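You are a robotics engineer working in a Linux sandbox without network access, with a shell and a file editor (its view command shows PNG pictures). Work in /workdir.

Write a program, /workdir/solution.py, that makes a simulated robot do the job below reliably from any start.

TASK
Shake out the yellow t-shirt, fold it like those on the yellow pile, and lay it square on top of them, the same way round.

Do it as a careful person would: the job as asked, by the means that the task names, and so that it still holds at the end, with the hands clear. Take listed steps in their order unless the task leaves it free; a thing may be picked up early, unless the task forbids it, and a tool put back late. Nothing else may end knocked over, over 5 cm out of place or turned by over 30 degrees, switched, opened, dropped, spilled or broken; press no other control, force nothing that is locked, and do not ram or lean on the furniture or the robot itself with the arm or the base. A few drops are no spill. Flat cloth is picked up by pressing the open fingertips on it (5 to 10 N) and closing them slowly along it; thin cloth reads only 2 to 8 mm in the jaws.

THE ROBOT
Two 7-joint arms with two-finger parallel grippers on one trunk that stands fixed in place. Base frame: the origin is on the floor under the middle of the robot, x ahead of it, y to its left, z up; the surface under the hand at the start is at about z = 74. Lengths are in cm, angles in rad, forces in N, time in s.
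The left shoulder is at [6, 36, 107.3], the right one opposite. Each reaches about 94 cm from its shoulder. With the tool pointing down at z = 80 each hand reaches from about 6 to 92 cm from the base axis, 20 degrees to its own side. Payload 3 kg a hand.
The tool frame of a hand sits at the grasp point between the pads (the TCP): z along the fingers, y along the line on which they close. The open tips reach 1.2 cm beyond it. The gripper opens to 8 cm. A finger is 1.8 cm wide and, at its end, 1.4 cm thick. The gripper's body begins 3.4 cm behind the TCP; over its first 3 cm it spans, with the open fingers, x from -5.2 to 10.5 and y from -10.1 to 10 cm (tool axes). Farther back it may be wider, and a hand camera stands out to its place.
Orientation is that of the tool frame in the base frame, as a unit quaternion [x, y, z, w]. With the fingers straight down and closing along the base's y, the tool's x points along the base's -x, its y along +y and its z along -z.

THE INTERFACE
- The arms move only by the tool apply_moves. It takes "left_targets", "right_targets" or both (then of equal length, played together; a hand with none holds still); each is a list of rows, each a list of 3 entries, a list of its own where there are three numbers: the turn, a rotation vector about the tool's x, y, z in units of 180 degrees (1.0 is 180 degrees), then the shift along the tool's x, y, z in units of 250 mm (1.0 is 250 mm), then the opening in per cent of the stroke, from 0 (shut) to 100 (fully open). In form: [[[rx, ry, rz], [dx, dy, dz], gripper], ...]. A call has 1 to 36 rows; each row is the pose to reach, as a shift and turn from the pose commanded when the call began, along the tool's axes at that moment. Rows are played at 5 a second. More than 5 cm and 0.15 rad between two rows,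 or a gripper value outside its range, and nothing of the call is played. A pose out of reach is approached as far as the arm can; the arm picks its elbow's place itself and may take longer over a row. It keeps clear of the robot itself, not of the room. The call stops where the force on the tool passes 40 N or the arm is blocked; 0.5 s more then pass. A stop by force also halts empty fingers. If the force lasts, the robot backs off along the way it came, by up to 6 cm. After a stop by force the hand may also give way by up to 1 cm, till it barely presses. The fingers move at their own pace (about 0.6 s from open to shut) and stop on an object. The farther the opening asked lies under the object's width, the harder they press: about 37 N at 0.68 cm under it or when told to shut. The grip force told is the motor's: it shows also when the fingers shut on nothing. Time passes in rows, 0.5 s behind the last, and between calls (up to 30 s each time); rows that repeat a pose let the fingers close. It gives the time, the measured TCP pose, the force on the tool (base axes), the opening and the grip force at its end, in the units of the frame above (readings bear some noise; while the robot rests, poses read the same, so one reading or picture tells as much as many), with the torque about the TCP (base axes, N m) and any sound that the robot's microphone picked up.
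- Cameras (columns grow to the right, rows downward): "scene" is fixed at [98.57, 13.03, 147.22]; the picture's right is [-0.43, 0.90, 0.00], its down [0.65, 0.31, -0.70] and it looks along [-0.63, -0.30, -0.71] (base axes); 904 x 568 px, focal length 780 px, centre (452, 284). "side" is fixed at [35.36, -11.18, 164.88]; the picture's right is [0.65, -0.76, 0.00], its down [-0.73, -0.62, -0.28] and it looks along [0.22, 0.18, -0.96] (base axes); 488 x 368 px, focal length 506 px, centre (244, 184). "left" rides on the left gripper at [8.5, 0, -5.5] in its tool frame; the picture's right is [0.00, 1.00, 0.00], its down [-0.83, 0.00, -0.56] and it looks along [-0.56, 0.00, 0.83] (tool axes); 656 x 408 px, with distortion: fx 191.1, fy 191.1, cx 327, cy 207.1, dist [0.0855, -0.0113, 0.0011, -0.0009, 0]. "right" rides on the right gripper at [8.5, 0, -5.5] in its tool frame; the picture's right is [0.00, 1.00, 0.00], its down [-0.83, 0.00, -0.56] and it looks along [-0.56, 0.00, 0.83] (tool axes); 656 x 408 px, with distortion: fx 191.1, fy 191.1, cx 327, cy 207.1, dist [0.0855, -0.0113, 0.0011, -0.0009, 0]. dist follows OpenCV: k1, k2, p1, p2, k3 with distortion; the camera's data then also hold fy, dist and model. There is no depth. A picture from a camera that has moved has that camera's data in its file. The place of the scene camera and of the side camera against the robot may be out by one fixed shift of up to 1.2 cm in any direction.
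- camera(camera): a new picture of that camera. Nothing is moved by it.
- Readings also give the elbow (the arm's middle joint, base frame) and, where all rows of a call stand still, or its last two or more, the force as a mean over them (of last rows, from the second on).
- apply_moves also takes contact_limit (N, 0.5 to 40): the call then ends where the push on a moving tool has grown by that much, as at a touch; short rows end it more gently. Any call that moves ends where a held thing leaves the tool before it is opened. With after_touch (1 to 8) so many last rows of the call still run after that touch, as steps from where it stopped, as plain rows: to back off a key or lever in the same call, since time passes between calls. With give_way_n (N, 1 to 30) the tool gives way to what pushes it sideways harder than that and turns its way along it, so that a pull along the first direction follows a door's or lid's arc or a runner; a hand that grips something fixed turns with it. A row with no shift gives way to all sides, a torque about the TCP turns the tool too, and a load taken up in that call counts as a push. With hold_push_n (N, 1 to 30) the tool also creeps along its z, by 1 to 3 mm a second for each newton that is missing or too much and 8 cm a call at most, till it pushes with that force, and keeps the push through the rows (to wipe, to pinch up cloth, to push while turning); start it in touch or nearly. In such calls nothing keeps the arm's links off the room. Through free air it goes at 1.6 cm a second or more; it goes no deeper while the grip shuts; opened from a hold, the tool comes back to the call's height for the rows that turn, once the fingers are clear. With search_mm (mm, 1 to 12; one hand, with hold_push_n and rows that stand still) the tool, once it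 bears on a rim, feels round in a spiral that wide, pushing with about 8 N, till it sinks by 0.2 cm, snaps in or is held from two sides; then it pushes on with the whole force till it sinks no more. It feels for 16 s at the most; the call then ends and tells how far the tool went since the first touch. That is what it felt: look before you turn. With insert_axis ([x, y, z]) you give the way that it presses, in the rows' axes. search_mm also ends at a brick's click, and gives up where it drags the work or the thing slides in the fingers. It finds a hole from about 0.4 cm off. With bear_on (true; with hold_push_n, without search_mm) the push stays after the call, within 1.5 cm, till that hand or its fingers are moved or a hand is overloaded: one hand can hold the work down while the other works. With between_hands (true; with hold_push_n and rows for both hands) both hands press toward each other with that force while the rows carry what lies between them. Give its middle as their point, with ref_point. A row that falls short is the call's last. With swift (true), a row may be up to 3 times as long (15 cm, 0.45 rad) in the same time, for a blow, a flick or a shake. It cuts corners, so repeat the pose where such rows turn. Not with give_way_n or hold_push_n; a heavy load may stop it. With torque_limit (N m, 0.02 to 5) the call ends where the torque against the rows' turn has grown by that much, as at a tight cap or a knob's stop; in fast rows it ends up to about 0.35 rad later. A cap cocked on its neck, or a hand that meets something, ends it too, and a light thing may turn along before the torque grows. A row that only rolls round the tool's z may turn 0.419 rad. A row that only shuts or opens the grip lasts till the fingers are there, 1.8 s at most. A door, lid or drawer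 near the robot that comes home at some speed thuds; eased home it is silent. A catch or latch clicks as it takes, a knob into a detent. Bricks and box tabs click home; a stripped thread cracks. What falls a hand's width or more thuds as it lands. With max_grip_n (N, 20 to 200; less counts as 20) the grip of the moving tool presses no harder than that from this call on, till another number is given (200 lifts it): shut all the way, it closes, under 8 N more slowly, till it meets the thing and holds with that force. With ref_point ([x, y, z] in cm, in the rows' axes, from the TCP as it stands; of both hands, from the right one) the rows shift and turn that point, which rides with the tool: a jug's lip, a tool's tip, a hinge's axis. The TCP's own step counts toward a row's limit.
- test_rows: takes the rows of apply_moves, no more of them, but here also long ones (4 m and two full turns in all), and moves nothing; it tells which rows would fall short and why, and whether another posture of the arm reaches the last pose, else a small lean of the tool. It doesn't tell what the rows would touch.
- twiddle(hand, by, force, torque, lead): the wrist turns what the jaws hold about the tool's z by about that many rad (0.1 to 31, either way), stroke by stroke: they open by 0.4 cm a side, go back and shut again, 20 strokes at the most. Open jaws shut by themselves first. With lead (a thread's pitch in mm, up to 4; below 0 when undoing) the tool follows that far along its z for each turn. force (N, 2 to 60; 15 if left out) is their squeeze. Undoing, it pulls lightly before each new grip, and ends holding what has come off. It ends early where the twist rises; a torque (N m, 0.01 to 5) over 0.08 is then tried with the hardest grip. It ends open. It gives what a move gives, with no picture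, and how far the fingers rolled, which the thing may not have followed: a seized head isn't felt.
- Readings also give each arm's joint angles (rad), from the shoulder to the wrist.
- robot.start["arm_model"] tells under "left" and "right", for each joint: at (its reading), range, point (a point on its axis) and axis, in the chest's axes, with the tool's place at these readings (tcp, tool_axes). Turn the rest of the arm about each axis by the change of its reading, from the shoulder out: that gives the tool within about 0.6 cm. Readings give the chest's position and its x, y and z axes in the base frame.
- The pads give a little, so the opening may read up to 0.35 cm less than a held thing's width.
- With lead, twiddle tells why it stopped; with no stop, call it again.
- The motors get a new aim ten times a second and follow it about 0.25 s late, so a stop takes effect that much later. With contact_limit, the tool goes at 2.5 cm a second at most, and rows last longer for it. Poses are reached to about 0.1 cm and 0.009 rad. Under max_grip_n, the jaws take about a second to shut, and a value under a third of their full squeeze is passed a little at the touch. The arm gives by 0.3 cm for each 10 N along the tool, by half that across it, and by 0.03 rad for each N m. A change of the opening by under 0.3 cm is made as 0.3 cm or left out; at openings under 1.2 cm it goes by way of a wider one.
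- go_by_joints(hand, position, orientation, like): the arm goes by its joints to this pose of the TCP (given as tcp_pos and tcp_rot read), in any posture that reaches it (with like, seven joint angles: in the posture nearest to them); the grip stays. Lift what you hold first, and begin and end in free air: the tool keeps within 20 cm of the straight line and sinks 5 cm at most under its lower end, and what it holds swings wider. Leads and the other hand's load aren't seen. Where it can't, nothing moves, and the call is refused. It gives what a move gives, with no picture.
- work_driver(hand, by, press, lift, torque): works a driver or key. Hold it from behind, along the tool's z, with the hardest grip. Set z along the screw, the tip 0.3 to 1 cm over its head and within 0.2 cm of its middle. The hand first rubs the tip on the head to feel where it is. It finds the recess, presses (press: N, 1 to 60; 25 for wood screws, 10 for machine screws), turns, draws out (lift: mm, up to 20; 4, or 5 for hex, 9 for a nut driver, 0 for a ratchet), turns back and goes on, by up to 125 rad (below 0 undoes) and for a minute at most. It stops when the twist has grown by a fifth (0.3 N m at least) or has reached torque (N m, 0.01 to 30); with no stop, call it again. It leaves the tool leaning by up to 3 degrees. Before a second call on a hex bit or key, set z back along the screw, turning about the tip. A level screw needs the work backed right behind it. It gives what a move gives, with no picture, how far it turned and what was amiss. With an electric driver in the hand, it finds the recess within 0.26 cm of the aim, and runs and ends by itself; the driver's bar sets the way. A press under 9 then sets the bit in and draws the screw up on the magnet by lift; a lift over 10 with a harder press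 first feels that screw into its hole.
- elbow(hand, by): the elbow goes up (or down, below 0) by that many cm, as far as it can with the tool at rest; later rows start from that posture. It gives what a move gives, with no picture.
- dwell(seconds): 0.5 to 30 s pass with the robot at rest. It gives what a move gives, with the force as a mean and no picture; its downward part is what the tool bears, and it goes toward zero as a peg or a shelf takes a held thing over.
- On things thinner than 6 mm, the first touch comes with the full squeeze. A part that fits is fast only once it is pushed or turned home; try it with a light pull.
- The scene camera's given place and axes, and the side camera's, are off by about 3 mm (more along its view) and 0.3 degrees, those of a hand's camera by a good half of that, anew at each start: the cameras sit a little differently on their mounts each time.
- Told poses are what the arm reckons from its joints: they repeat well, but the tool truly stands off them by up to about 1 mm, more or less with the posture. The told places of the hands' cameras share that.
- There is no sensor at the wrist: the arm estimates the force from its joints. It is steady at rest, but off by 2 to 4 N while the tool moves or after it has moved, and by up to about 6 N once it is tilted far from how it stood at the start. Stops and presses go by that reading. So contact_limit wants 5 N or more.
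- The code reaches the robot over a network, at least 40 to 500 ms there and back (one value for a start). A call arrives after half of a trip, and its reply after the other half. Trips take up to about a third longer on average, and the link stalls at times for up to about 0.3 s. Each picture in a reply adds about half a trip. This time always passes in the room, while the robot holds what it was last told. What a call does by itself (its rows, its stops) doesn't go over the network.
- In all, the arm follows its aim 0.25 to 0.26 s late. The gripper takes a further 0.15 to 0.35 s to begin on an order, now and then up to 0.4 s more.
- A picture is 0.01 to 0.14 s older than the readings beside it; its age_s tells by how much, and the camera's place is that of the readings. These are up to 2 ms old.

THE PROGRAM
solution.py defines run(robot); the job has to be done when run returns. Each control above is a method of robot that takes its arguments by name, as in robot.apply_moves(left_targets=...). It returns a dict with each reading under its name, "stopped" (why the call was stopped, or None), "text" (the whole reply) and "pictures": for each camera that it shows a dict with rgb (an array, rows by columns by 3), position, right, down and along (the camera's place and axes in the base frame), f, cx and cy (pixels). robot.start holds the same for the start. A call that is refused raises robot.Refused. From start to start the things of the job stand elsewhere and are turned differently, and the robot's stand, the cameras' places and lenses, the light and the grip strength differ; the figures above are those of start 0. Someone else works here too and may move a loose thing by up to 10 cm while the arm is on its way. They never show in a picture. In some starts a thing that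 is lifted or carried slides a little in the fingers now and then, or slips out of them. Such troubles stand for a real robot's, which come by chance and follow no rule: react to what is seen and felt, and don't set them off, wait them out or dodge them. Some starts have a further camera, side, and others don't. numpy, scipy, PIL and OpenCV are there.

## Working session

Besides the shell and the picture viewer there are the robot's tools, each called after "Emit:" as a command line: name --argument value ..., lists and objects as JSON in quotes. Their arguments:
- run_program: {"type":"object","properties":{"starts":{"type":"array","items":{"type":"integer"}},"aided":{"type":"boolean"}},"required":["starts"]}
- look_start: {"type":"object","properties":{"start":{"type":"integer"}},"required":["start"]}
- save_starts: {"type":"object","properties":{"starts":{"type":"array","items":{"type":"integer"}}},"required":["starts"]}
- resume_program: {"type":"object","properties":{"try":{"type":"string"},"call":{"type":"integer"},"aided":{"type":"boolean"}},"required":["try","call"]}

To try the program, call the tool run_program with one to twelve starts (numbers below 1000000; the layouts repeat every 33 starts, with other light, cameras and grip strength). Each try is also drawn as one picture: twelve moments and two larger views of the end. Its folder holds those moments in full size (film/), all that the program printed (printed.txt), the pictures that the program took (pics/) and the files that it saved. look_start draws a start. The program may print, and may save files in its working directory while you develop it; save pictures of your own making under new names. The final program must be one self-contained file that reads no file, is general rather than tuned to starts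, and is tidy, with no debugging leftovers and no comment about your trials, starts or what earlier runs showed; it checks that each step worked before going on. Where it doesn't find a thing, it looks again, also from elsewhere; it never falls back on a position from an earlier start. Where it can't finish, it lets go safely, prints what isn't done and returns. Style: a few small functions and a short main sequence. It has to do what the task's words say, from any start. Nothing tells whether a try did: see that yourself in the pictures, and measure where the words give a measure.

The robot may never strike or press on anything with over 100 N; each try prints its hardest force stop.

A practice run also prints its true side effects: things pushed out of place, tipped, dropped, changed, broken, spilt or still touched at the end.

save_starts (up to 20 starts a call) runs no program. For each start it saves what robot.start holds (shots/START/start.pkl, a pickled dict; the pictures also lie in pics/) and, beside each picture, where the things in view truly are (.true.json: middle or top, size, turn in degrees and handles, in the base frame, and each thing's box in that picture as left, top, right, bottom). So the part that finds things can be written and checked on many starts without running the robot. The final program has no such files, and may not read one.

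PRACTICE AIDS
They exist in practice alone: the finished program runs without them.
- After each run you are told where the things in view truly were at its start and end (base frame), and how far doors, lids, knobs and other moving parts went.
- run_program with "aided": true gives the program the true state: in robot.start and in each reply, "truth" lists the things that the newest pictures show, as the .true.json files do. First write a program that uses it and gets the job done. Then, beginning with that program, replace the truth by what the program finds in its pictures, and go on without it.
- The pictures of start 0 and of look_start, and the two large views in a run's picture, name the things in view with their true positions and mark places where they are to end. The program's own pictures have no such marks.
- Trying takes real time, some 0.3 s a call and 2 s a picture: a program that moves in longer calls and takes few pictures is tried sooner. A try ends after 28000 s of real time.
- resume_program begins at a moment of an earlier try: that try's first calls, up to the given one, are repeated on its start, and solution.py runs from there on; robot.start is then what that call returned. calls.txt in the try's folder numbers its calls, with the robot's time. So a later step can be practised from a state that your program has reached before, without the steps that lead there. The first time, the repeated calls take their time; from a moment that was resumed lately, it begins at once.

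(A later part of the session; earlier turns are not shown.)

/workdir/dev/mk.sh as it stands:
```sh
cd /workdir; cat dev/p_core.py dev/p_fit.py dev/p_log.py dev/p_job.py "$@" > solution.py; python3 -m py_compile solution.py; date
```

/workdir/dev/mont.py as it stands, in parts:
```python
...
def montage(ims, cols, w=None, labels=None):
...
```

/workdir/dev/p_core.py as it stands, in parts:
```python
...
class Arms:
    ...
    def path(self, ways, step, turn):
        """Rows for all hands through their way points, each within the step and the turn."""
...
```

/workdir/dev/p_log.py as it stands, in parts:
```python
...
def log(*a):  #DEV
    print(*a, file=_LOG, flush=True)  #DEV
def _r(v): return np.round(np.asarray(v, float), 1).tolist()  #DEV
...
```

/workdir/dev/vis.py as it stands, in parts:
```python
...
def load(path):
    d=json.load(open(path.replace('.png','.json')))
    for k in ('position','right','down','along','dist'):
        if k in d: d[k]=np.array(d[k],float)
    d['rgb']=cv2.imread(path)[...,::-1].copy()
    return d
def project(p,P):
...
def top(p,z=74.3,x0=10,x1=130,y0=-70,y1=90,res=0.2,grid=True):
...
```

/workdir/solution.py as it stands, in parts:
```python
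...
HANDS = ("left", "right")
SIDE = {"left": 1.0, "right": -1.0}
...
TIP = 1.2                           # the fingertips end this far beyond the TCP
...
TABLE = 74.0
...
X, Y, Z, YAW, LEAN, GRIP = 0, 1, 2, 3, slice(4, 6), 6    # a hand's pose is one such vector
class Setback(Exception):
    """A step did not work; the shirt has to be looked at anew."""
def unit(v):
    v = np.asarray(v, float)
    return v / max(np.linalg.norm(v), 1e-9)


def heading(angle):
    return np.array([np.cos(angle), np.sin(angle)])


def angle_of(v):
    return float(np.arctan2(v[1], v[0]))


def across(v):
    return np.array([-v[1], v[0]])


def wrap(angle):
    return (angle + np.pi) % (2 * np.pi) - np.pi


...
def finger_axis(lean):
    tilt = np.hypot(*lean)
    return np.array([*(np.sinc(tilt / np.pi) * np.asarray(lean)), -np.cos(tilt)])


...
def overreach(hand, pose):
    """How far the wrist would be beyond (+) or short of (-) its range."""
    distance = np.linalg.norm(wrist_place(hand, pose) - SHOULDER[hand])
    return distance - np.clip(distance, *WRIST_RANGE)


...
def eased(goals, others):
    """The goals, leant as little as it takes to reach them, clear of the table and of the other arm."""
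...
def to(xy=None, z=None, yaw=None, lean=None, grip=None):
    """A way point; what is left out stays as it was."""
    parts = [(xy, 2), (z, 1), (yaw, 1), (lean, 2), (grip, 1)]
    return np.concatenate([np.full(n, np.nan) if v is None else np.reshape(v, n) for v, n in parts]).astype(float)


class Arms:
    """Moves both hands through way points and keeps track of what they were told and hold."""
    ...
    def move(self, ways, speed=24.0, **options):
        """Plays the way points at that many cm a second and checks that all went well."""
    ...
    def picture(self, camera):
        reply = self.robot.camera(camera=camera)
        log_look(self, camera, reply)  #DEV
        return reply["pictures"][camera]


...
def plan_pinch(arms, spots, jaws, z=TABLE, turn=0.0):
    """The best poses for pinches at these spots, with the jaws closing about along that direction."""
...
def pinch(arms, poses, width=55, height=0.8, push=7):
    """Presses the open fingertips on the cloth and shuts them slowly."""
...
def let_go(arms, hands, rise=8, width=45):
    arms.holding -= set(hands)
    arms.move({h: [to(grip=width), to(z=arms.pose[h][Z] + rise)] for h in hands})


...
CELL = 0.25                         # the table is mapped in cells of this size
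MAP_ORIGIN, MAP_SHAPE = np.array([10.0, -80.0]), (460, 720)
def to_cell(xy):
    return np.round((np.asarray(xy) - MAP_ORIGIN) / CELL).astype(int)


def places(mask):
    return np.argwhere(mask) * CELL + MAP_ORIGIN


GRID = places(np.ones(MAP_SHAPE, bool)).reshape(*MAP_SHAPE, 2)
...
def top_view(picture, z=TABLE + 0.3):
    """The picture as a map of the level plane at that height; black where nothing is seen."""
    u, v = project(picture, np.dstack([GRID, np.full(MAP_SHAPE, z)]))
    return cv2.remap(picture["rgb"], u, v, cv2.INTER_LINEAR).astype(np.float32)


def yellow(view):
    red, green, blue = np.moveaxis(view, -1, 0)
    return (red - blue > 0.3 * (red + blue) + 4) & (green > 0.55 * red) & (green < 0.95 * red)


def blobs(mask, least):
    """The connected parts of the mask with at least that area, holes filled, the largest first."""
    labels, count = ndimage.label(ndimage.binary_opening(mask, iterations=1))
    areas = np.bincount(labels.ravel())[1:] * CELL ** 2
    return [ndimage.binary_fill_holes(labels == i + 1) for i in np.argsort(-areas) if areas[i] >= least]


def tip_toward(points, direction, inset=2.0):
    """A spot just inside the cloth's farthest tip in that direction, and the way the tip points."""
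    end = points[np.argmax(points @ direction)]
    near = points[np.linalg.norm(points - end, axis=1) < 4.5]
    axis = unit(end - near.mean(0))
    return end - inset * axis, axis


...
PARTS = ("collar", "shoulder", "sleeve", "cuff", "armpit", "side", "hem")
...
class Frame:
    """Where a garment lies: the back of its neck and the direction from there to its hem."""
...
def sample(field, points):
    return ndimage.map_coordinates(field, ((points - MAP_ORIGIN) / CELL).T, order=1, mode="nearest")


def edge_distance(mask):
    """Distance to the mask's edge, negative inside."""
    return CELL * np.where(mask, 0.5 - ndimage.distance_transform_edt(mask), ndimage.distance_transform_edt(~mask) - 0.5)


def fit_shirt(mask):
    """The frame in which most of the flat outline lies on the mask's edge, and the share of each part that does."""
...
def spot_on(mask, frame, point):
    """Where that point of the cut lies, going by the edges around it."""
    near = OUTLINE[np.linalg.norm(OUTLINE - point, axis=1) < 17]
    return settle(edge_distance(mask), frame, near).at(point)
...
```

View /workdir/viz/a.png

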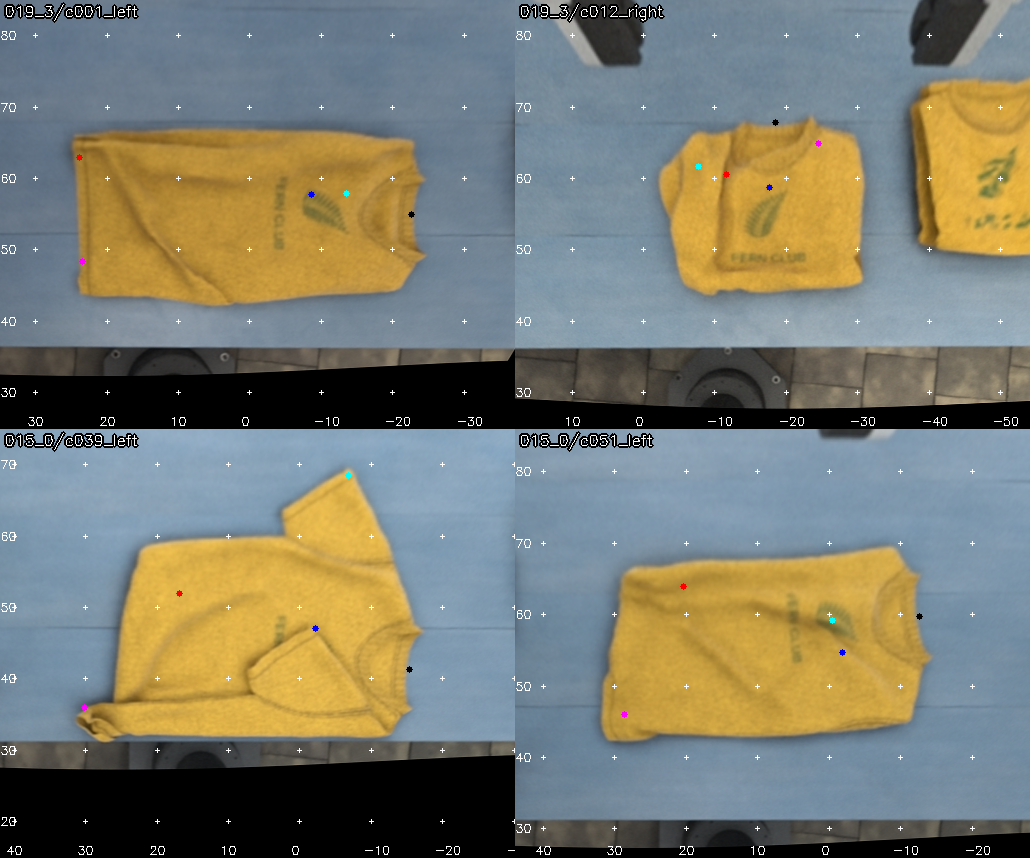

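```bash
cd /workdir; head -5 runs/006_start17/log.txt | cut -c1-220; ls runs/006_start17 runs/006_start17/pics | head -40; cat dev/mont.py dev/show.py; python3 - <<'E'
import pickle,numpy as np
for n in range(0,33,3):
    s=pickle.load(open(f'/workdir/shots/{n}/start.pkl','rb'))
    print(n,s['left_tcp_pos'],s['right_tcp_pos'],list(s['pictures']),np.round(s['pictures']['scene']['position']))
E
```

```text
[1] t=1.9 w=2 n=3 swift l:[75.0, 27.9, 116.0] y0.00 L0.10 F[0.9, -1.5, -0.3] o8.0 r:[75.0, -8.0, 115.9] y0.00 L0.12 F[0.4, 1.1, 0.8] o8.0 
[2] look left own [[68.1, 17.8, 74.2], [72.2, 10.6, 74.5], [69.8, 5.4, 74.1], [72.9, 23.1, 74.1]] neck [82.4, 6.5, 74.9] open 0.18 top 82.8{}
[3] look right own [[68.1, 17.8, 74.2], [72.2, 10.6, 74.5], [69.8, 5.4, 74.1], [72.9, 23.1, 74.1]] neck [82.4, 6.5, 74.9] open 0.18 top 82.8{}
[4] t=5.3 w=6 n=4 swift l:[72.1, 23.2, 84.3] y-0.91 L0.00 F[2.2, -0.1, 0.1] o4.44 
[5] t=6.8 w=12 n=3 l:[72.1, 23.2, 76.6] y-0.91 L0.00 F[0.7, -0.4, -0.5] o4.44 
runs/006_start17:
c002_left.json
c002_left.png
c003_right.json
c003_right.png
c010_right.json
c010_right.png
c019_left.json
c019_left.png
c024_side.json
c024_side.png
c025_left.json
c025_left.png
c026_right.json
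c026_right.png
c029_right.json
c029_right.png
c034_scene.json
c034_scene.png
c036_scene.json
c036_scene.png
c040_left.json
c040_left.png
c041_right.json
c041_right.png
calls.txt
film
film.png
log.txt
pics
printed.txt
solution.py

runs/006_start17/pics:
000_left.json
000_left.png
000_right.json
000_right.png
000_scene.json
000_scene.png
import sys, cv2, numpy as np
def montage(ims, cols, w=None, labels=None):
    if w is None: w=ims[0].shape[1]
    out=[]
    for i,im in enumerate(ims):
        if im.ndim==2: im=cv2.cvtColor(im,cv2.COLOR_GRAY2BGR)
        h=int(round(im.shape[0]*w/im.shape[1]))
        im=cv2.resize(im,(w,h),interpolation=cv2.INTER_AREA if w<im.shape[1] else cv2.INTER_CUBIC)
        if labels is not None:
            cv2.putText(im,str(labels[i]),(4,16),0,0.5,(0,0,0),3);cv2.putText(im,str(labels[i]),(4,16),0,0.5,(255,255,255),1)
        out.append(im)
    H=max(i.shape[0] for i in out)
    rows=(len(out)+cols-1)//cols
    M=np.zeros((rows*H,cols*w,3),np.uint8)
    for i,im in enumerate(out):
        r,c=divmod(i,cols); M[r*H:r*H+im.shape[0],c*w:(c+1)*w]=im
    return M
if __name__=='__main__':
    out,cols,w=sys.argv[1],int(sys.argv[2]),int(sys.argv[3])
    fs=sys.argv[4:]
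    cv2.imwrite(out,montage([cv2.imread(f) for f in fs],cols,w,['/'.join(f.split('/')[-3::2]) for f in fs]))
"""show.py [run] : all pictures of the last run; hand/side cameras as top views, scene as is"""
import sys,glob,os,subprocess,cv2
sys.path.insert(0,'/workdir/dev')
from mont import montage
d=sorted(glob.glob('/workdir/runs/*'))[-1] if len(sys.argv)<2 or sys.argv[1]=='-' else glob.glob('/workdir/runs/'+sys.argv[1]+'*')[0]
cols=int(sys.argv[2]) if len(sys.argv)>2 else 3
skip=os.environ.get('SKIP','left').split(',')
raw=os.environ.get('RAW','scene').split(',')
ims=[];labs=[]
for f in sorted(glob.glob(d+'/c*.png')):
    cam=f[:-4].split('_')[-1]
    if cam in skip: continue
    if cam in raw: ims.append(cv2.imread(f))
    else:
        subprocess.run(['python3','/workdir/dev/tv.py','/tmp/t.png','1',f],env={'BOX':'30,36,0.13',**os.environ}); ims.append(cv2.imread('/tmp/t.png'))
    labs.append('' if cam not in raw else os.path.basename(f))
cv2.imwrite('/workdir/viz/a.png',montage(ims,min(cols,len(ims)),int(os.environ.get('W',520)),labs))
0 [66.1, 21.66, 100.5] [48.72, -25.95, 109.08] ['scene', 'right', 'left', 'side'] [ 99.  13. 147.]
3 [50.65, 21.61, 104.41] [60.43, -30.19, 109.34] ['scene', 'right', 'left', 'side'] [ 97.  24. 148.]
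6 [53.79, 28.0, 105.7] [48.28, -18.12, 102.33] ['scene', 'right', 'left', 'side'] [ 95. -31. 130.]
9 [56.34, 18.37, 108.35] [58.39, -28.81, 108.54] ['scene', 'right', 'left', 'side'] [ 17.  48. 132.]
12 [46.4, 31.54, 105.38] [61.75, -15.07, 110.54] ['scene', 'right', 'left', 'side'] [ 94.  17. 153.]
15 [59.74, 28.58, 101.88] [51.55, -12.53, 108.93] ['scene', 'right', 'left', 'side'] [105. -16. 133.]
18 [42.98, 35.08, 106.8] [40.84, -4.35, 110.31] ['scene', 'right', 'left', 'side'] [ 70. -20. 152.]
21 [51.37, 17.68, 105.79] [53.3, -25.89, 108.86] ['scene', 'right', 'left', 'side'] [ 75.  84. 146.]
24 [37.5, 35.76, 104.27] [62.19, -2.32, 108.46] ['scene', 'right', 'left', 'side'] [ 96.  53. 134.]
27 [50.02, 21.17, 107.69] [60.77, -16.28, 106.97] ['scene', 'right', 'left', 'side'] [105.   7. 138.]
30 [41.13, 31.3, 104.0] [58.09, -10.73, 105.31] ['scene', 'right', 'left', 'side'] [ 89.  29. 146.]
```

```bash
cd /workdir; cat > /tmp/v1.py <<'E'
import sys,glob; sys.path.insert(0,'/workdir/dev')
from vis import *; from mont import montage
ims=[];labs=[]
for n in (0,1,7,17,19,25):
    for f in ('c002_left','c003_right'):
        p=load(f'/workdir/runs/006_start{n}/{f}.png')
        ims.append(top(p,76,10,125,-80,100,0.45)); labs.append(f'{n} {f}')
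cv2.imwrite('/workdir/viz/a.png',montage(ims,4,labels=labs))
E
python3 /tmp/v1.py
```

```text
(no output)
```

View /workdir/viz/a.png

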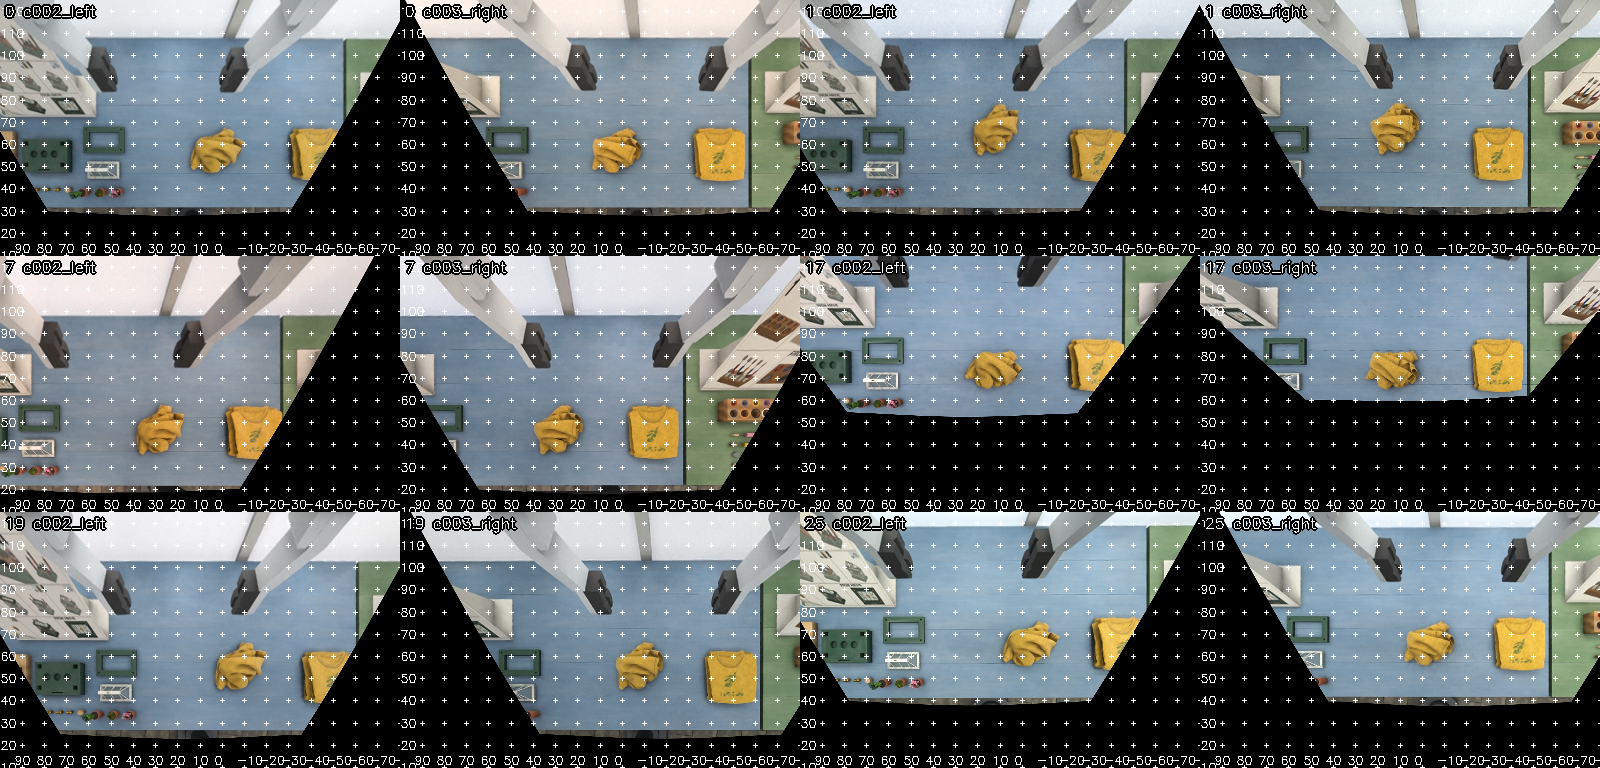

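```bash
cd /workdir; cp dev/p_job.py dev/p_job_old.py; cat > dev/p_job.py <<'E'


# ---------------------------------------------------------------- the table and the pile

def box_of(mask, toward):
    """The frame at the end of the mask's box that lies in that direction, and the box's width and length."""
    corners = cv2.boxPoints(cv2.minAreaRect(places(mask).astype(np.float32)))
    angle = angle_of(min((corners[i] - corners[i - 1] for i in range(4)), key=lambda side: unit(side) @ toward))
    local = Frame((0, 0), angle).local(places(mask))
    low, high = np.percentile(local, [0.3, 99.7], axis=0) + [[-0.15], [0.15]]
    return Frame(Frame((0, 0), angle).at(((low[0] + high[0]) / 2, low[1])), angle), *(high - low)


def squareness(mask):
    _, width, length = box_of(mask, heading(0))
    return mask.sum() * CELL ** 2 / (width * length)


def print_on(view, mask):
    """The places of the green print within the cloth."""
    red, green, blue = np.moveaxis(view + 1, -1, 0)
    tint = green / red
    return places(ndimage.binary_erosion(mask, iterations=6) & (tint > np.median(tint[mask]) + 0.06) & (blue < 0.85 * green))


def watch_pose(xy, height=42):
    return to(xy, TABLE + height, 0.0, (-0.2, 0), 100)


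def near_edge(view, shirt):
    """How near the robot the table under the shirt begins."""
    tint = view / (view.sum(-1, keepdims=True) + 1)
    ring = ndimage.binary_dilation(shirt, iterations=24) & ~ndimage.binary_dilation(shirt, iterations=12)
    table = np.linalg.norm(tint - np.median(tint[ring], axis=0), axis=-1) < 0.04
    return places((table | shirt)[:, ring.any(0)].mean(1, keepdims=True) > 0.6)[0, X]


class Site:
    """Where the pile stands and where there is room to work beside it."""

    def __init__(self, arms):
        for x, y in ((46, -3), (62, -3), (54, -20), (54, 15)):
            arms.move({h: [watch_pose((x, y + 25 * SIDE[h]), 44)] for h in HANDS}, speed=50)
            views = [top_view(arms.picture(h), TABLE + 2) for h in HANDS]
            view = np.where((GRID[..., Y:] > y) & views[0].any(-1, keepdims=True), *views)
            found = blobs(yellow(view) & (GRID[..., X] < 100) & (abs(GRID[..., Y]) < 70), 200)
            if len(found) > 1 and max(map(squareness, found)) > 0.87:
                break
        else:
            raise Setback("the shirt and its pile are not both in view")
        pile = found.pop(int(np.argmax([squareness(blob) for blob in found])))
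        self.pile = places(pile).mean(0)
        self.edge = near_edge(top_view(arms.picture("left"), TABLE), found[0])
        self.near = max(self.edge - 2, 37)
        self.y = np.clip(8, self.pile[Y] + 41, self.pile[Y] + 50)
        log("site", _r(self.pile), self.edge, self.near, self.y)  #DEV

    def cloth_in(self, view):
        found = blobs(yellow(view) & (GRID[..., X] > self.edge) & (abs(GRID[..., Y] - self.pile[Y] - 50) < 36), 100)
        if not found:
            raise Setback("the shirt is not in view")
        return found[0]

    def pile_in(self, view):
        found = blobs(yellow(view) & (np.abs(GRID - self.pile).max(-1) < 26), 200)
        if not found:
            raise Setback("the pile is not in view")
        return min(found, key=lambda blob: np.linalg.norm(places(blob).mean(0) - self.pile))

    def aside(self, hand):
        return to((42, 48 * SIDE[hand] + max(SIDE[hand] * self.y, 0) * SIDE[hand] / 2), TABLE + 38, 0.0, (0, 0))


def survey(arms, site, z=TABLE + 0.3):
    """A top view of the work place and the shirt's mask in it."""
    arms.move({h: [watch_pose((site.near + 16, site.y + 18 * SIDE[h]))] for h in HANDS}, speed=50)
    views = [top_view(arms.picture(h), z) for h in HANDS]
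    return views[1], site.cloth_in(views[0]) & site.cloth_in(views[1])


def view_pile(arms, site, sideways=0.0):
    arms.move({"right": [watch_pose(site.pile + [2, sideways], 36)]}, speed=50)
    return arms.picture("right")


def measure_pile(arms, site):
    """The frame of the pile's top shirt, its width and length, and the height of its top over the table."""
    pictures = [view_pile(arms, site, 15), view_pile(arms, site)]
    inside = places(ndimage.binary_erosion(site.pile_in(top_view(pictures[1], TABLE + 3)), iterations=12))

    def likeness(height):
        points = np.c_[inside, np.full(len(inside), TABLE + height)]
        return np.corrcoef([ndimage.map_coordinates(p["rgb"][..., 0].astype(float), project(p, points)[::-1], order=1)
                            for p in pictures])[0, 1]

    height = max(np.arange(1, 14, 0.2), key=likeness)
    view = top_view(pictures[1], TABLE + height)
    mask = site.pile_in(view)
    site.pile, marks = places(mask).mean(0), print_on(view, mask)
    log("pile", _r(site.pile), height, likeness(height), len(marks), squareness(mask))  #DEV
    if likeness(height) < 0.5 or len(marks) < 20:
        raise Setback("the pile could not be measured")
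    return *box_of(mask, site.pile - marks.mean(0)), height


# ---------------------------------------------------------------- handling the cloth

class Pair:
    """Both hands as they hold a line of the cloth between them."""

    def __init__(self, arms, width=None, tilt=0.0):
        line = (arms.pose["left"] - arms.pose["right"])[:2]
        self.arms, self.tilt, self.width = arms, tilt, width or np.linalg.norm(line)
        self.angle, self.middle = angle_of(line), arms.pose["right"][:2] + line / 2
        self.yaw = {h: arms.pose[h][YAW] - self.angle for h in HANDS}

    def at(self, xy, height, skew=0.0, angle=np.pi / 2):
        """The way points with their middle there, the left hand higher by the skew."""
        half, line = np.sqrt(self.width ** 2 - skew ** 2) / 2, heading(angle)
        return {h: to(xy + SIDE[h] * half * line, TABLE + height + SIDE[h] * skew / 2, self.yaw[h] + angle,
                      -SIDE[h] * self.tilt * line) for h in HANDS}

    def go(self, *stations, speed=24):
        self.arms.move({h: [station[h] for station in stations] for h in HANDS}, speed)

    def hang(self, xy, height, skew=0.0):
        """Lifts the cloth clear, draws it just taut and shakes it."""
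        station = self.at(xy, height, skew)
        self.go({h: to(z=TABLE + 12) for h in HANDS}, station, station, station)
        tension = (self.arms.reply["right_contact_force"][Y] - self.arms.reply["left_contact_force"][Y]) / 2
        self.width += np.clip((TENSION - tension) / 3, -4, 1)
        log("tension", round(tension, 1), round(self.width, 1))  #DEV
        self.go(*[self.at(xy, height + rise, skew) for rise in SHAKE], speed=65)


SHAKE = (11, 11, -1, -1, 11, 11, -1, 0)
TENSION = 4.0
FOLD_LINE = 9.6                     # the sides fold under this far from the middle


def trail(arms, site):
    """Shakes the shirt from the left hand and draws it out along the table; gives its tail and its length."""
    start, end = np.array([site.near + 11, site.y - 16]), np.array([site.near + 11, site.y + 26])
    arms.move({"right": [site.aside("right")], "left": [to(z=TABLE + 20), to(start, TABLE + 62, 0.0, (0, 0))]})
    arms.move({"left": [to(z=TABLE + 62 + rise) for rise in SHAKE]}, speed=65)
    arms.move({"left": [to(z=TABLE + 58), to(end, TABLE + 20, lean=(0, 0))]})
    arms.move({"right": [watch_pose(start - 4, 34)]}, speed=50)
    spot, axis = tip_toward(places(site.cloth_in(top_view(arms.picture("right"), TABLE + 0.5))), unit(start - end))
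    log("tail", _r(spot), _r(axis), "length", _r(np.linalg.norm(spot - end) + 10))  #DEV
    return spot, axis, np.linalg.norm(spot - end) + 10


def lay_diagonal(arms, site, length):
    """Hangs the shirt between its two tips and lays it down; the left hand keeps its hold. Gives the mask."""
    pair = Pair(arms, min(length, 54))
    far, near = (min(site.near + 41, 84), site.y), (site.near, site.y)
    pair.go({"left": to(), "right": to(z=TABLE + 12)}, pair.at(far, 42), pair.at(far, 42), pair.at(far, 34), pair.at(near, 3))
    let_go(arms, ["right"])
    arms.move({"right": [watch_pose((site.near + 14, site.y - 10))]}, speed=50)
    return site.cloth_in(top_view(arms.picture("right")))


def shoulder_spot(arms, mask):
    """Where to take the shoulder above the hem corner that the left hand holds, if it lies open."""
    frame, fits = fit_shirt(mask)
    held = frame.local(arms.pose["left"][:2])
    side = np.sign(held[0])
    show_fit(frame, fits, held)  #DEV
    if np.linalg.norm(held - [16 * side, 43]) < 9 and min(fits["shoulder", side], fits["collar", side]) > 0.6:
        return spot_on(mask, frame, (_V["u"] * side, 2.6 + 0.44 * (_V["u"] - 10.75))), frame
    return None, frame


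def lay_flat(pair, site, skew=0.0):
    """Shakes the shirt and lays it toward the robot, which turns it over."""
    far = (min(site.near + 49, 90), site.y)
    pair.hang((site.near + 26, site.y), 50, skew)
    pair.go(*[pair.at(far, 46, skew)] * 3, pair.at(far, 40, skew), pair.at((site.near + 1, site.y), 2.5))
    let_go(pair.arms, HANDS)


def spread(arms, site):
    """Works the heap open, until the shirt lies flat with its collar to the right."""
    spot, axis = tip_toward(places(survey(arms, site, TABLE + 0.5)[1]), unit([-0.6, 1]), 2.5)
    for _ in range(7):
        pinch(arms, plan_pinch(arms, {"left": spot}, across(axis)))
        spot, axis, length = trail(arms, site)
        if length > 51.5:
            pinch(arms, plan_pinch(arms, {"right": spot}, across(axis)))
            mask = lay_diagonal(arms, site, length)
            shoulder, frame = shoulder_spot(arms, mask)
            if shoulder is not None:
                pinch(arms, plan_pinch(arms, {"right": shoulder}, frame.sideways, turn=wrap(np.pi / 2 - frame.angle)))
                return lay_flat(Pair(arms, 43.6 - 0.55 * (_V["u"] - 10.75)), site, skew=_V["skew"])
            spot, axis = tip_toward(places(mask), unit([-0.4, -1]))
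        let_go(arms, ["left"])
        arms.move({"right": [site.aside("right")]}, speed=50)
    raise Setback("the shirt did not come open")


def ends_of_line(mask, frame, sideways):
    """Where the line along the shirt, that far from its middle, enters and leaves the cloth."""
    line = np.array([(sideways, v) for v in np.arange(-6, 54, 0.1)])
    inside = line[sample(edge_distance(mask), frame.at(line)) < 0]
    if len(inside) < 340:
        raise Setback("the shirt does not lie open")
    return inside[0], inside[-1]


def lay_folded(pair, site):
    """Lays the hanging shirt toward the robot and back over itself, which folds both sides under."""
    fold, width = site.near + 6, 2 * FOLD_LINE + 0.1
    far = (fold + 29, site.y)
    pair.hang((fold + 20, site.y), 46)
    arc = [(-0.62, 0.68), (-0.28, 0.86), (0.14, 0.88), (0.45, 0.62), (0.72, 0.33), (0.975, 0.13)]
    arc = [pair.at((fold + ahead * width, site.y), up * width) for ahead, up in arc]
    pair.go(*[pair.at(far, 41)] * 3, pair.at(far, 37), arc[0])
    pair.go(*arc[1:], speed=15)
    let_go(pair.arms, HANDS, width=35)


def fold_sides(arms, site):
    """Turns the shirt over until it lies smooth and face up, then folds its sides under."""
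    was_face_down = False
    for _ in range(4):
        view, mask = survey(arms, site)
        frame, fits = fit_shirt(mask)
        show_fit(frame, fits, len(print_on(view, mask)))  #DEV
        if abs(wrap(frame.angle - np.pi / 2)) > 0.4:
            raise Setback("the shirt does not lie open")
        top, bottom = ends_of_line(mask, frame, -FOLD_LINE)
        face_up = was_face_down or len(print_on(view, mask)) > 12
        smooth = min(fits[part, -1] for part in ("shoulder", "sleeve", "side")) > 0.6 and bottom[1] - top[1] > 44
        log("line", _r(top), _r(bottom), face_up, smooth)  #DEV
        spots = {"right": frame.at(top + [0, 1.4]), "left": frame.at(bottom - [0, 1.4])}
        pinch(arms, plan_pinch(arms, spots, frame.sideways))
        pair = Pair(arms, np.linalg.norm(spots["left"] - spots["right"]) + 0.5)
        if face_up and smooth:
            return lay_folded(pair, site)
        lay_flat(pair, site)
        was_face_down = not face_up
    raise Setback("the shirt did not lie smooth")


def check_strip(arms, site):
    """The frame, width and length of the shirt with its sides folded under, if that is neat."""
    view, mask = survey(arms, site, TABLE + 0.8)
    frame, width, length = box_of(mask, heading(-np.pi / 2))
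    marks = frame.local(print_on(view, mask))
    log("strip", _r(frame.neck), round(frame.angle, 2), _r([width, length]), round(squareness(mask), 3), len(marks), _r(marks.mean(0)) if len(marks) else "")  #DEV
    if len(marks) < 30 or abs(marks[:, 0].mean()) > 2.5 or not 18 < width < 24 or length < 44 or squareness(mask) < 0.85:
        raise Setback("the sides are not folded neatly")
    return frame, width, length


def lift_middle(arms, frame, width, length):
    """Takes the strip across its middle and lifts it, so that it hangs folded in half."""
    tilt, poses = 0.36, {}
    line = -frame.sideways
    for hand in HANDS:
        spot, lean = frame.at((0, length / 2 + 0.8)) + SIDE[hand] * (width / 2 - 4.3) * line, -SIDE[hand] * tilt * line
        poses[hand] = np.r_[np.r_[spot, TABLE] - TIP * finger_axis(lean), angle_of(line) - np.pi * (hand == "left"), lean, 0]
    pinch(arms, poses, width=75, push=10)
    pair = Pair(arms, tilt=tilt)
    pair.go(*[pair.at(pair.middle - back * frame.down, up, angle=pair.angle) for back, up in ((5, 12), (14, 25), (14, 28))])
    return Pair(arms, pair.width, tilt)


def lay_on_pile(pair, frame, length, height):
    """Carries the hanging shirt over the pile and lays it down from the collar's end."""
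    angle = pair.angle + wrap(frame.angle - np.pi / 2 - pair.angle)
    station = lambda down, up: pair.at(frame.at((0, down)), height + up, angle=angle)
    reached = lambda goals: all(overreach(h, p) < 0.3 for h, p in eased({h: np.nan_to_num(p) for h, p in goals.items()}, pair.arms.pose).items())
    first = next((down for down in np.arange(-4, 15.0) if reached(station(down, 23))), 15)
    log("run-up", first)  #DEV
    shares = np.linspace(0, 1, 7)[1:]
    pair.go(*[pair.at(pair.middle + s * (frame.at((0, first)) - pair.middle), height + 28, angle=pair.angle + s * (angle - pair.angle)) for s in shares])
    pair.arms.picture("scene")  #DEV
    pair.go(station(first, 25), station(first, 25), station(first, 23), station(length - 1.8, 3), speed=15)
    let_go(pair.arms, HANDS, width=50)


def check_stack(arms, site, frame, width, length, height):
    arms.move({"left": [site.aside("left")]}, speed=50)
    view = top_view(view_pile(arms, site), TABLE + height + 1)
    mask = site.pile_in(view)
    local, marks = frame.local(places(mask)), frame.local(print_on(view, mask))
    log("stack", _r(local.min(0) - [-width / 2, 0]), _r(local.max(0) - [width / 2, length]), len(marks), _r(marks.mean(0)) if len(marks) else "")  #DEV
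    arms.picture("scene")  #DEV
    arms.picture("side") if "side" in arms.robot.start["pictures"] else 0  #DEV


def run(robot):
    arms = Arms(robot)
    try:
        site = Site(arms)
        variant(site)  #DEV
        spread(arms, site)
        fold_sides(arms, site)
        pile, width, length, height = measure_pile(arms, site)
        log("pile box", _r(pile.neck), round(pile.angle, 3), _r([width, length]))  #DEV
        pair = lift_middle(arms, *check_strip(arms, site))
        lay_on_pile(pair, pile, length, height)
        check_stack(arms, site, pile, width, length, height)
    except Setback as setback:
        log("SETBACK", setback); print("SETBACK", setback)
E
cat >> dev/p_log.py <<'E'
def show_fit(frame, parts, *more):  #DEV
    log("fit", _r(frame.neck), round(np.degrees(wrap(frame.angle)), 1), {p[:4]: (round(float(parts[p, 1]), 1), round(float(parts[p, -1]), 1)) for p in PARTS}, *map(_r, more))  #DEV
_V = {}  #DEV
def variant(site):  #DEV
    k = int(round((site.pile[0] - 46) / 5)) + int(round((site.pile[1] + 13.3) / -5))  #DEV
    _V.update([{"u": 10.75, "skew": 4}, {"u": 12.5, "skew": 2}][k % 2]); log("variant", _V)  #DEV
E
sh dev/mk.sh; cat > /tmp/t4.py <<'E'
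import sys,glob,os; sys.path.insert(0,'/workdir/dev'); os.chdir('/tmp')
from vis import load
exec(open('/workdir/solution.py').read())
import json
for n in (0,1,2,3,4,7,10,17,19,24,25,31):
    pics=[load(f'/workdir/runs/006_start{n}/{f}.png') for f in ('c002_left','c003_right')]
    views=[top_view(p,TABLE+2) for p in pics]; y=(pics[0]['position'][1]+pics[1]['position'][1])/2
    view = np.where((GRID[..., Y:] > y) & views[0].any(-1, keepdims=True), *views)
    found = blobs(yellow(view) & (GRID[..., X] < 100) & (abs(GRID[..., Y]) < 70), 200)
    print(n,[(round(b.sum()/16),round(squareness(b),2),_r(places(b).mean(0))) for b in found], end=' ')
    pile=found.pop(int(np.argmax([squareness(b) for b in found])))
    m=print_on(view,pile); print(near_edge(top_view(pics[0],TABLE),found[0]), len(m), _r(m.mean(0)-places(pile).mean(0)))
for f in sorted(glob.glob('/workdir/runs/015_*/c0[3-6]*_right.png')+glob.glob('/workdir/runs/01[01]*/c*_right.png')):
    p=load(f); v=top_view(p); b=blobs(yellow(v)&(GRID[...,Y]>(-8 if 'start7' in f else -27)),100)[0]
    print(f[14:],round(b.sum()/16),len(print_on(v,b)))
E
python3 /tmp/t4.py
```

```text
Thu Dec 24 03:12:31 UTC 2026
0 [(502, np.float64(0.95), [55.7, -43.7]), (301, np.float64(0.8), [56.9, 3.1])] 31.25 406 [-3.3, 0.0]
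1 [(495, np.float64(0.95), [55.9, -34.1]), (305, np.float64(0.8), [66.6, 12.1])] 31.0 449 [-3.3, 0.2]
2 [(504, np.float64(0.95), [56.2, -43.7]), (309, np.float64(0.8), [63.6, 0.3])] 31.75 396 [-3.2, -0.0]
3 [(489, np.float64(0.95), [60.9, -48.5]), (292, np.float64(0.78), [65.9, -9.2])] 36.25 237 [-4.1, -1.7]
4 [(486, np.float64(0.95), [51.1, -18.4]), (296, np.float64(0.8), [59.1, 27.8])] 26.5 423 [-3.2, 0.2]
7 [(495, np.float64(0.95), [45.9, -13.9]), (299, np.float64(0.78), [46.5, 28.8])] 21.25 409 [-3.2, 0.2]
10 [(496, np.float64(0.96), [46.0, -44.0]), (298, np.float64(0.77), [53.1, -4.9])] 21.5 454 [-3.3, 0.0]
17 [(497, np.float64(0.94), [76.0, -33.9]), (288, np.float64(0.79), [74.0, 13.2])] 52.5 426 [-3.2, 0.2]
19 [(497, np.float64(0.95), [50.9, -48.9]), (300, np.float64(0.79), [55.3, -7.2])] 26.5 435 [-3.3, 0.0]
24 [(491, np.float64(0.95), [61.0, -23.7]), (291, np.float64(0.78), [63.6, 21.5])] 36.75 450 [-3.3, 0.2]
25 [(494, np.float64(0.94), [65.9, -43.7]), (292, np.float64(0.79), [65.5, -2.6])] 41.0 376 [-3.1, 0.0]
31 [(483, np.float64(0.95), [56.0, -23.6]), (304, np.float64(0.81), [64.0, 14.9])] 31.75 430 [-3.2, 0.2]
010_start0/c015_right.png 1268 0
011_start0/c008_right.png 833 0
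015_start0/c030_right.png 1117 0
015_start0/c040_right.png 1207 11
015_start0/c052_right.png 1047 252
015_start17/c030_right.png 870 0
015_start3/c030_right.png 1159 0
015_start3/c040_right.png 1103 1254
015_start3/c052_right.png 1046 339
015_start7/c030_right.png 986 0
015_start7/c040_right.png 1050 0
```

```bash
cd /workdir; cat > /tmp/t5.py <<'E'
import sys,glob,os; sys.path.insert(0,'/workdir/dev'); os.chdir('/tmp')
from vis import load; from mont import montage
exec(open('/workdir/solution.py').read())
ims=[]
for f in ['015_start0/c040_right','015_start3/c040_right','015_start3/c052_right','015_start7/c040_right','010_start0/c015_right']:
    p=load(f'/workdir/runs/{f}.png'); v=top_view(p); b=blobs(yellow(v)&(GRID[...,Y]>(-8 if 'start7' in f else -27)),100)[0]
    c=np.argwhere(b).mean(0).astype(int); s=np.s_[max(c[0]-100,0):c[0]+100,c[1]-120:c[1]+120]
    r,g,bl=np.moveaxis(v+1,-1,0); t=g/r; t=t-np.median(t[b])
    m=np.zeros(MAP_SHAPE,bool); q=to_cell(print_on(v,b)); m[q[:,0],q[:,1]]=True
    ims+= [v[s][::-1,::-1,::-1].astype(np.uint8).copy(), np.clip(128+t*900,0,255).astype(np.uint8)[s][::-1,::-1].copy(), (m*255).astype(np.uint8)[s][::-1,::-1].copy()]
cv2.imwrite('/workdir/viz/a.png',montage(ims,6,260))
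E
python3 /tmp/t5.py
```

```text
(no output)
```

View /workdir/viz/a.png

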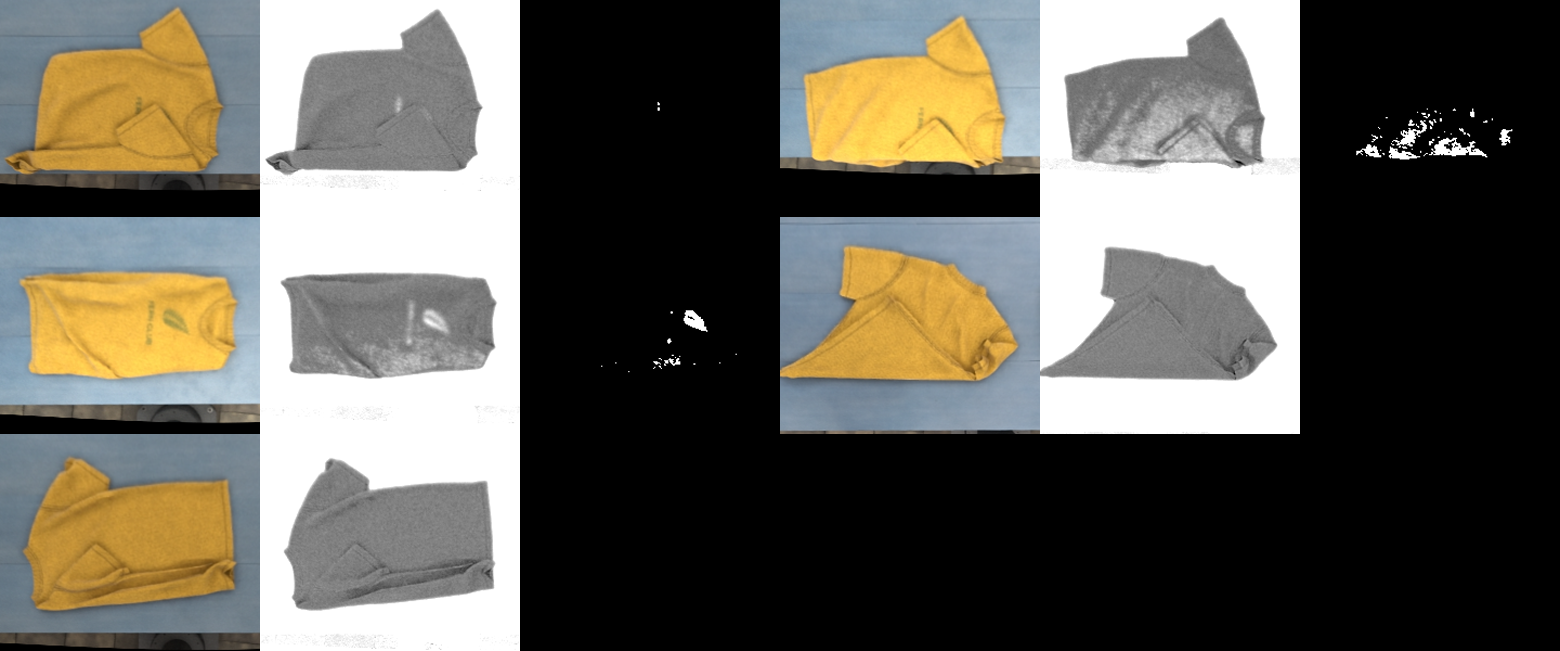

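```bash
cd /workdir; python3 - <<'E'
s=open('dev/p_job.py').read()
a=s.index('def print_on'); b=s.index('def watch_pose')
s=s[:a]+'''def print_on(view, mask):
    """The places of the print, which is darker and greener than the cloth around it."""
    ground = cv2.medianBlur(view.astype(np.uint8), 31) + 1.0
    red, green, blue = np.moveaxis(cv2.GaussianBlur(view, (0, 0), 0.8) / ground, -1, 0)
    marks = (red < 0.95) & (green - red > 0.035) & (view[..., 2] < 0.85 * view[..., 1])
    return places(marks & ndimage.binary_erosion(mask, iterations=8))


'''+s[b:]
open('dev/p_job.py','w').write(s)
E
sh dev/mk.sh; python3 /tmp/t4.py; python3 /tmp/t5.py
```

```text
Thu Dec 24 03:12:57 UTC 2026
0 [(502, np.float64(0.95), [55.7, -43.7]), (301, np.float64(0.8), [56.9, 3.1])] 31.25 603 [-3.7, -0.0]
1 [(495, np.float64(0.95), [55.9, -34.1]), (305, np.float64(0.8), [66.6, 12.1])] 31.0 622 [-3.7, 0.2]
2 [(504, np.float64(0.95), [56.2, -43.7]), (309, np.float64(0.8), [63.6, 0.3])] 31.75 583 [-3.7, 0.0]
3 [(489, np.float64(0.95), [60.9, -48.5]), (292, np.float64(0.78), [65.9, -9.2])] 36.25 249 [-1.6, 0.3]
4 [(486, np.float64(0.95), [51.1, -18.4]), (296, np.float64(0.8), [59.1, 27.8])] 26.5 606 [-3.7, 0.1]
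7 [(495, np.float64(0.95), [45.9, -13.9]), (299, np.float64(0.78), [46.5, 28.8])] 21.25 601 [-3.7, 0.1]
10 [(496, np.float64(0.96), [46.0, -44.0]), (298, np.float64(0.77), [53.1, -4.9])] 21.5 604 [-3.7, -0.0]
17 [(497, np.float64(0.94), [76.0, -33.9]), (288, np.float64(0.79), [74.0, 13.2])] 52.5 609 [-3.6, 0.1]
19 [(497, np.float64(0.95), [50.9, -48.9]), (300, np.float64(0.79), [55.3, -7.2])] 26.5 603 [-3.7, 0.0]
24 [(491, np.float64(0.95), [61.0, -23.7]), (291, np.float64(0.78), [63.6, 21.5])] 36.75 590 [-3.6, 0.2]
25 [(494, np.float64(0.94), [65.9, -43.7]), (292, np.float64(0.79), [65.5, -2.6])] 41.0 577 [-3.6, -0.0]
31 [(483, np.float64(0.95), [56.0, -23.6]), (304, np.float64(0.81), [64.0, 14.9])] 31.75 601 [-3.7, 0.1]
010_start0/c015_right.png 1268 0
011_start0/c008_right.png 833 0
015_start0/c030_right.png 1117 0
015_start0/c040_right.png 1207 55
015_start0/c052_right.png 1047 381
015_start17/c030_right.png 870 0
015_start3/c030_right.png 1159 0
015_start3/c040_right.png 1103 0
015_start3/c052_right.png 1046 438
015_start7/c030_right.png 986 0
015_start7/c040_right.png 1050 0
```

View /workdir/viz/a.png

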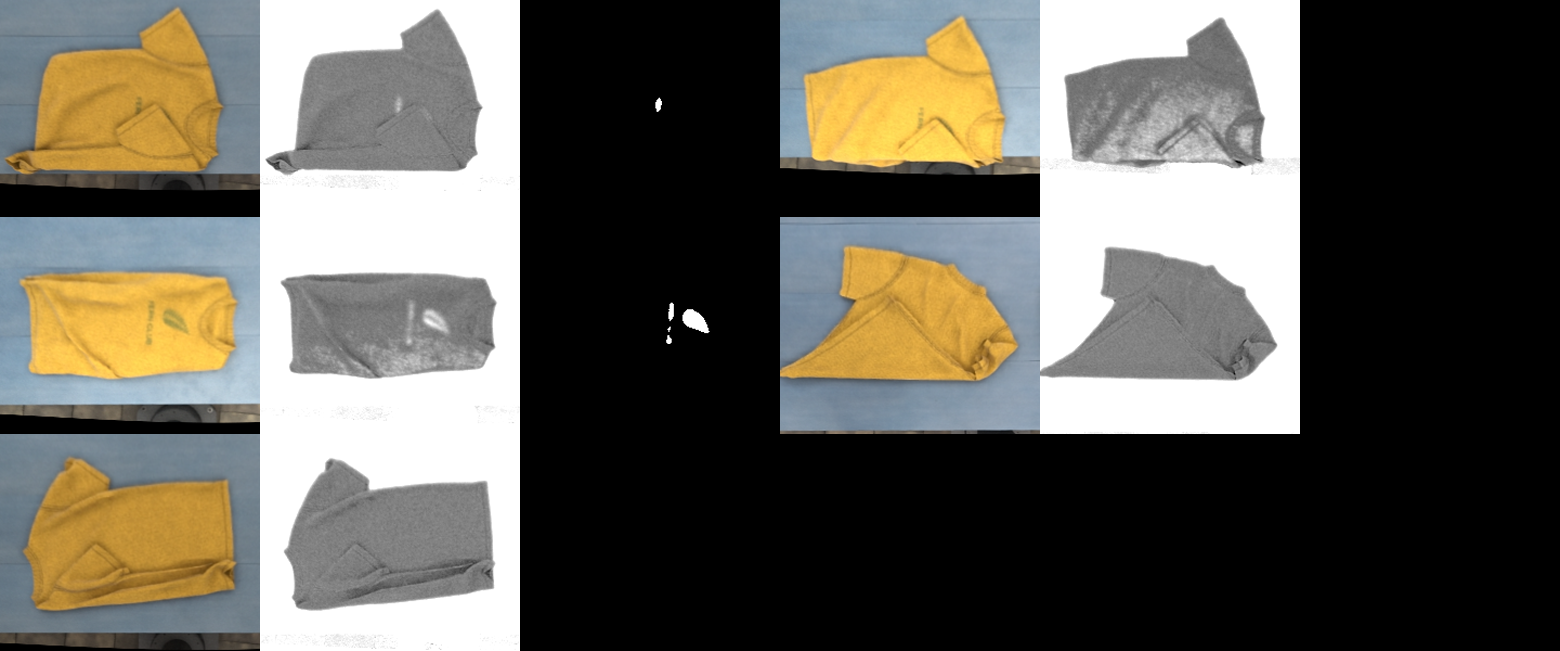

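```bash
cd /workdir; cat > /tmp/t6.py <<'E'
import sys,glob,os; sys.path.insert(0,'/workdir/dev'); os.chdir('/tmp')
from vis import load; from mont import montage
exec(open('/workdir/solution.py').read())
ims=[]
for f in ['015_start0/c040_right','015_start3/c040_right','015_start3/c052_right','015_start7/c040_right','006_start3/c003_right']:
    p=load(f'/workdir/runs/{f}.png'); v=top_view(p); b=blobs(yellow(v)&(GRID[...,Y]>(-8 if 'start7' in f else -27 if '015' in f else -70)),100)[0]
    c=np.argwhere(b).mean(0).astype(int); s=np.s_[max(c[0]-100,0):c[0]+100,c[1]-120:c[1]+120]
    ground = cv2.medianBlur(v.astype(np.uint8), 31) + 1.0
    r,g,bl = np.moveaxis(cv2.GaussianBlur(v, (0, 0), 0.8) / ground, -1, 0)
    F=lambda t,k:np.clip(128+t*k,0,255).astype(np.uint8)[s][::-1,::-1].copy()
    ims+= [F(g-r,1000),F(bl-g,600),F(bl-r,400)]
    print(np.median(v[b],0))
cv2.imwrite('/workdir/viz/a.png',montage(ims,6,260))
E
python3 /tmp/t6.py
```

```text
[199. 149.  57.]
[253. 199.  81.]
[243. 189.  77.]
[215. 163.  65.]
[254. 212.  80.]
```

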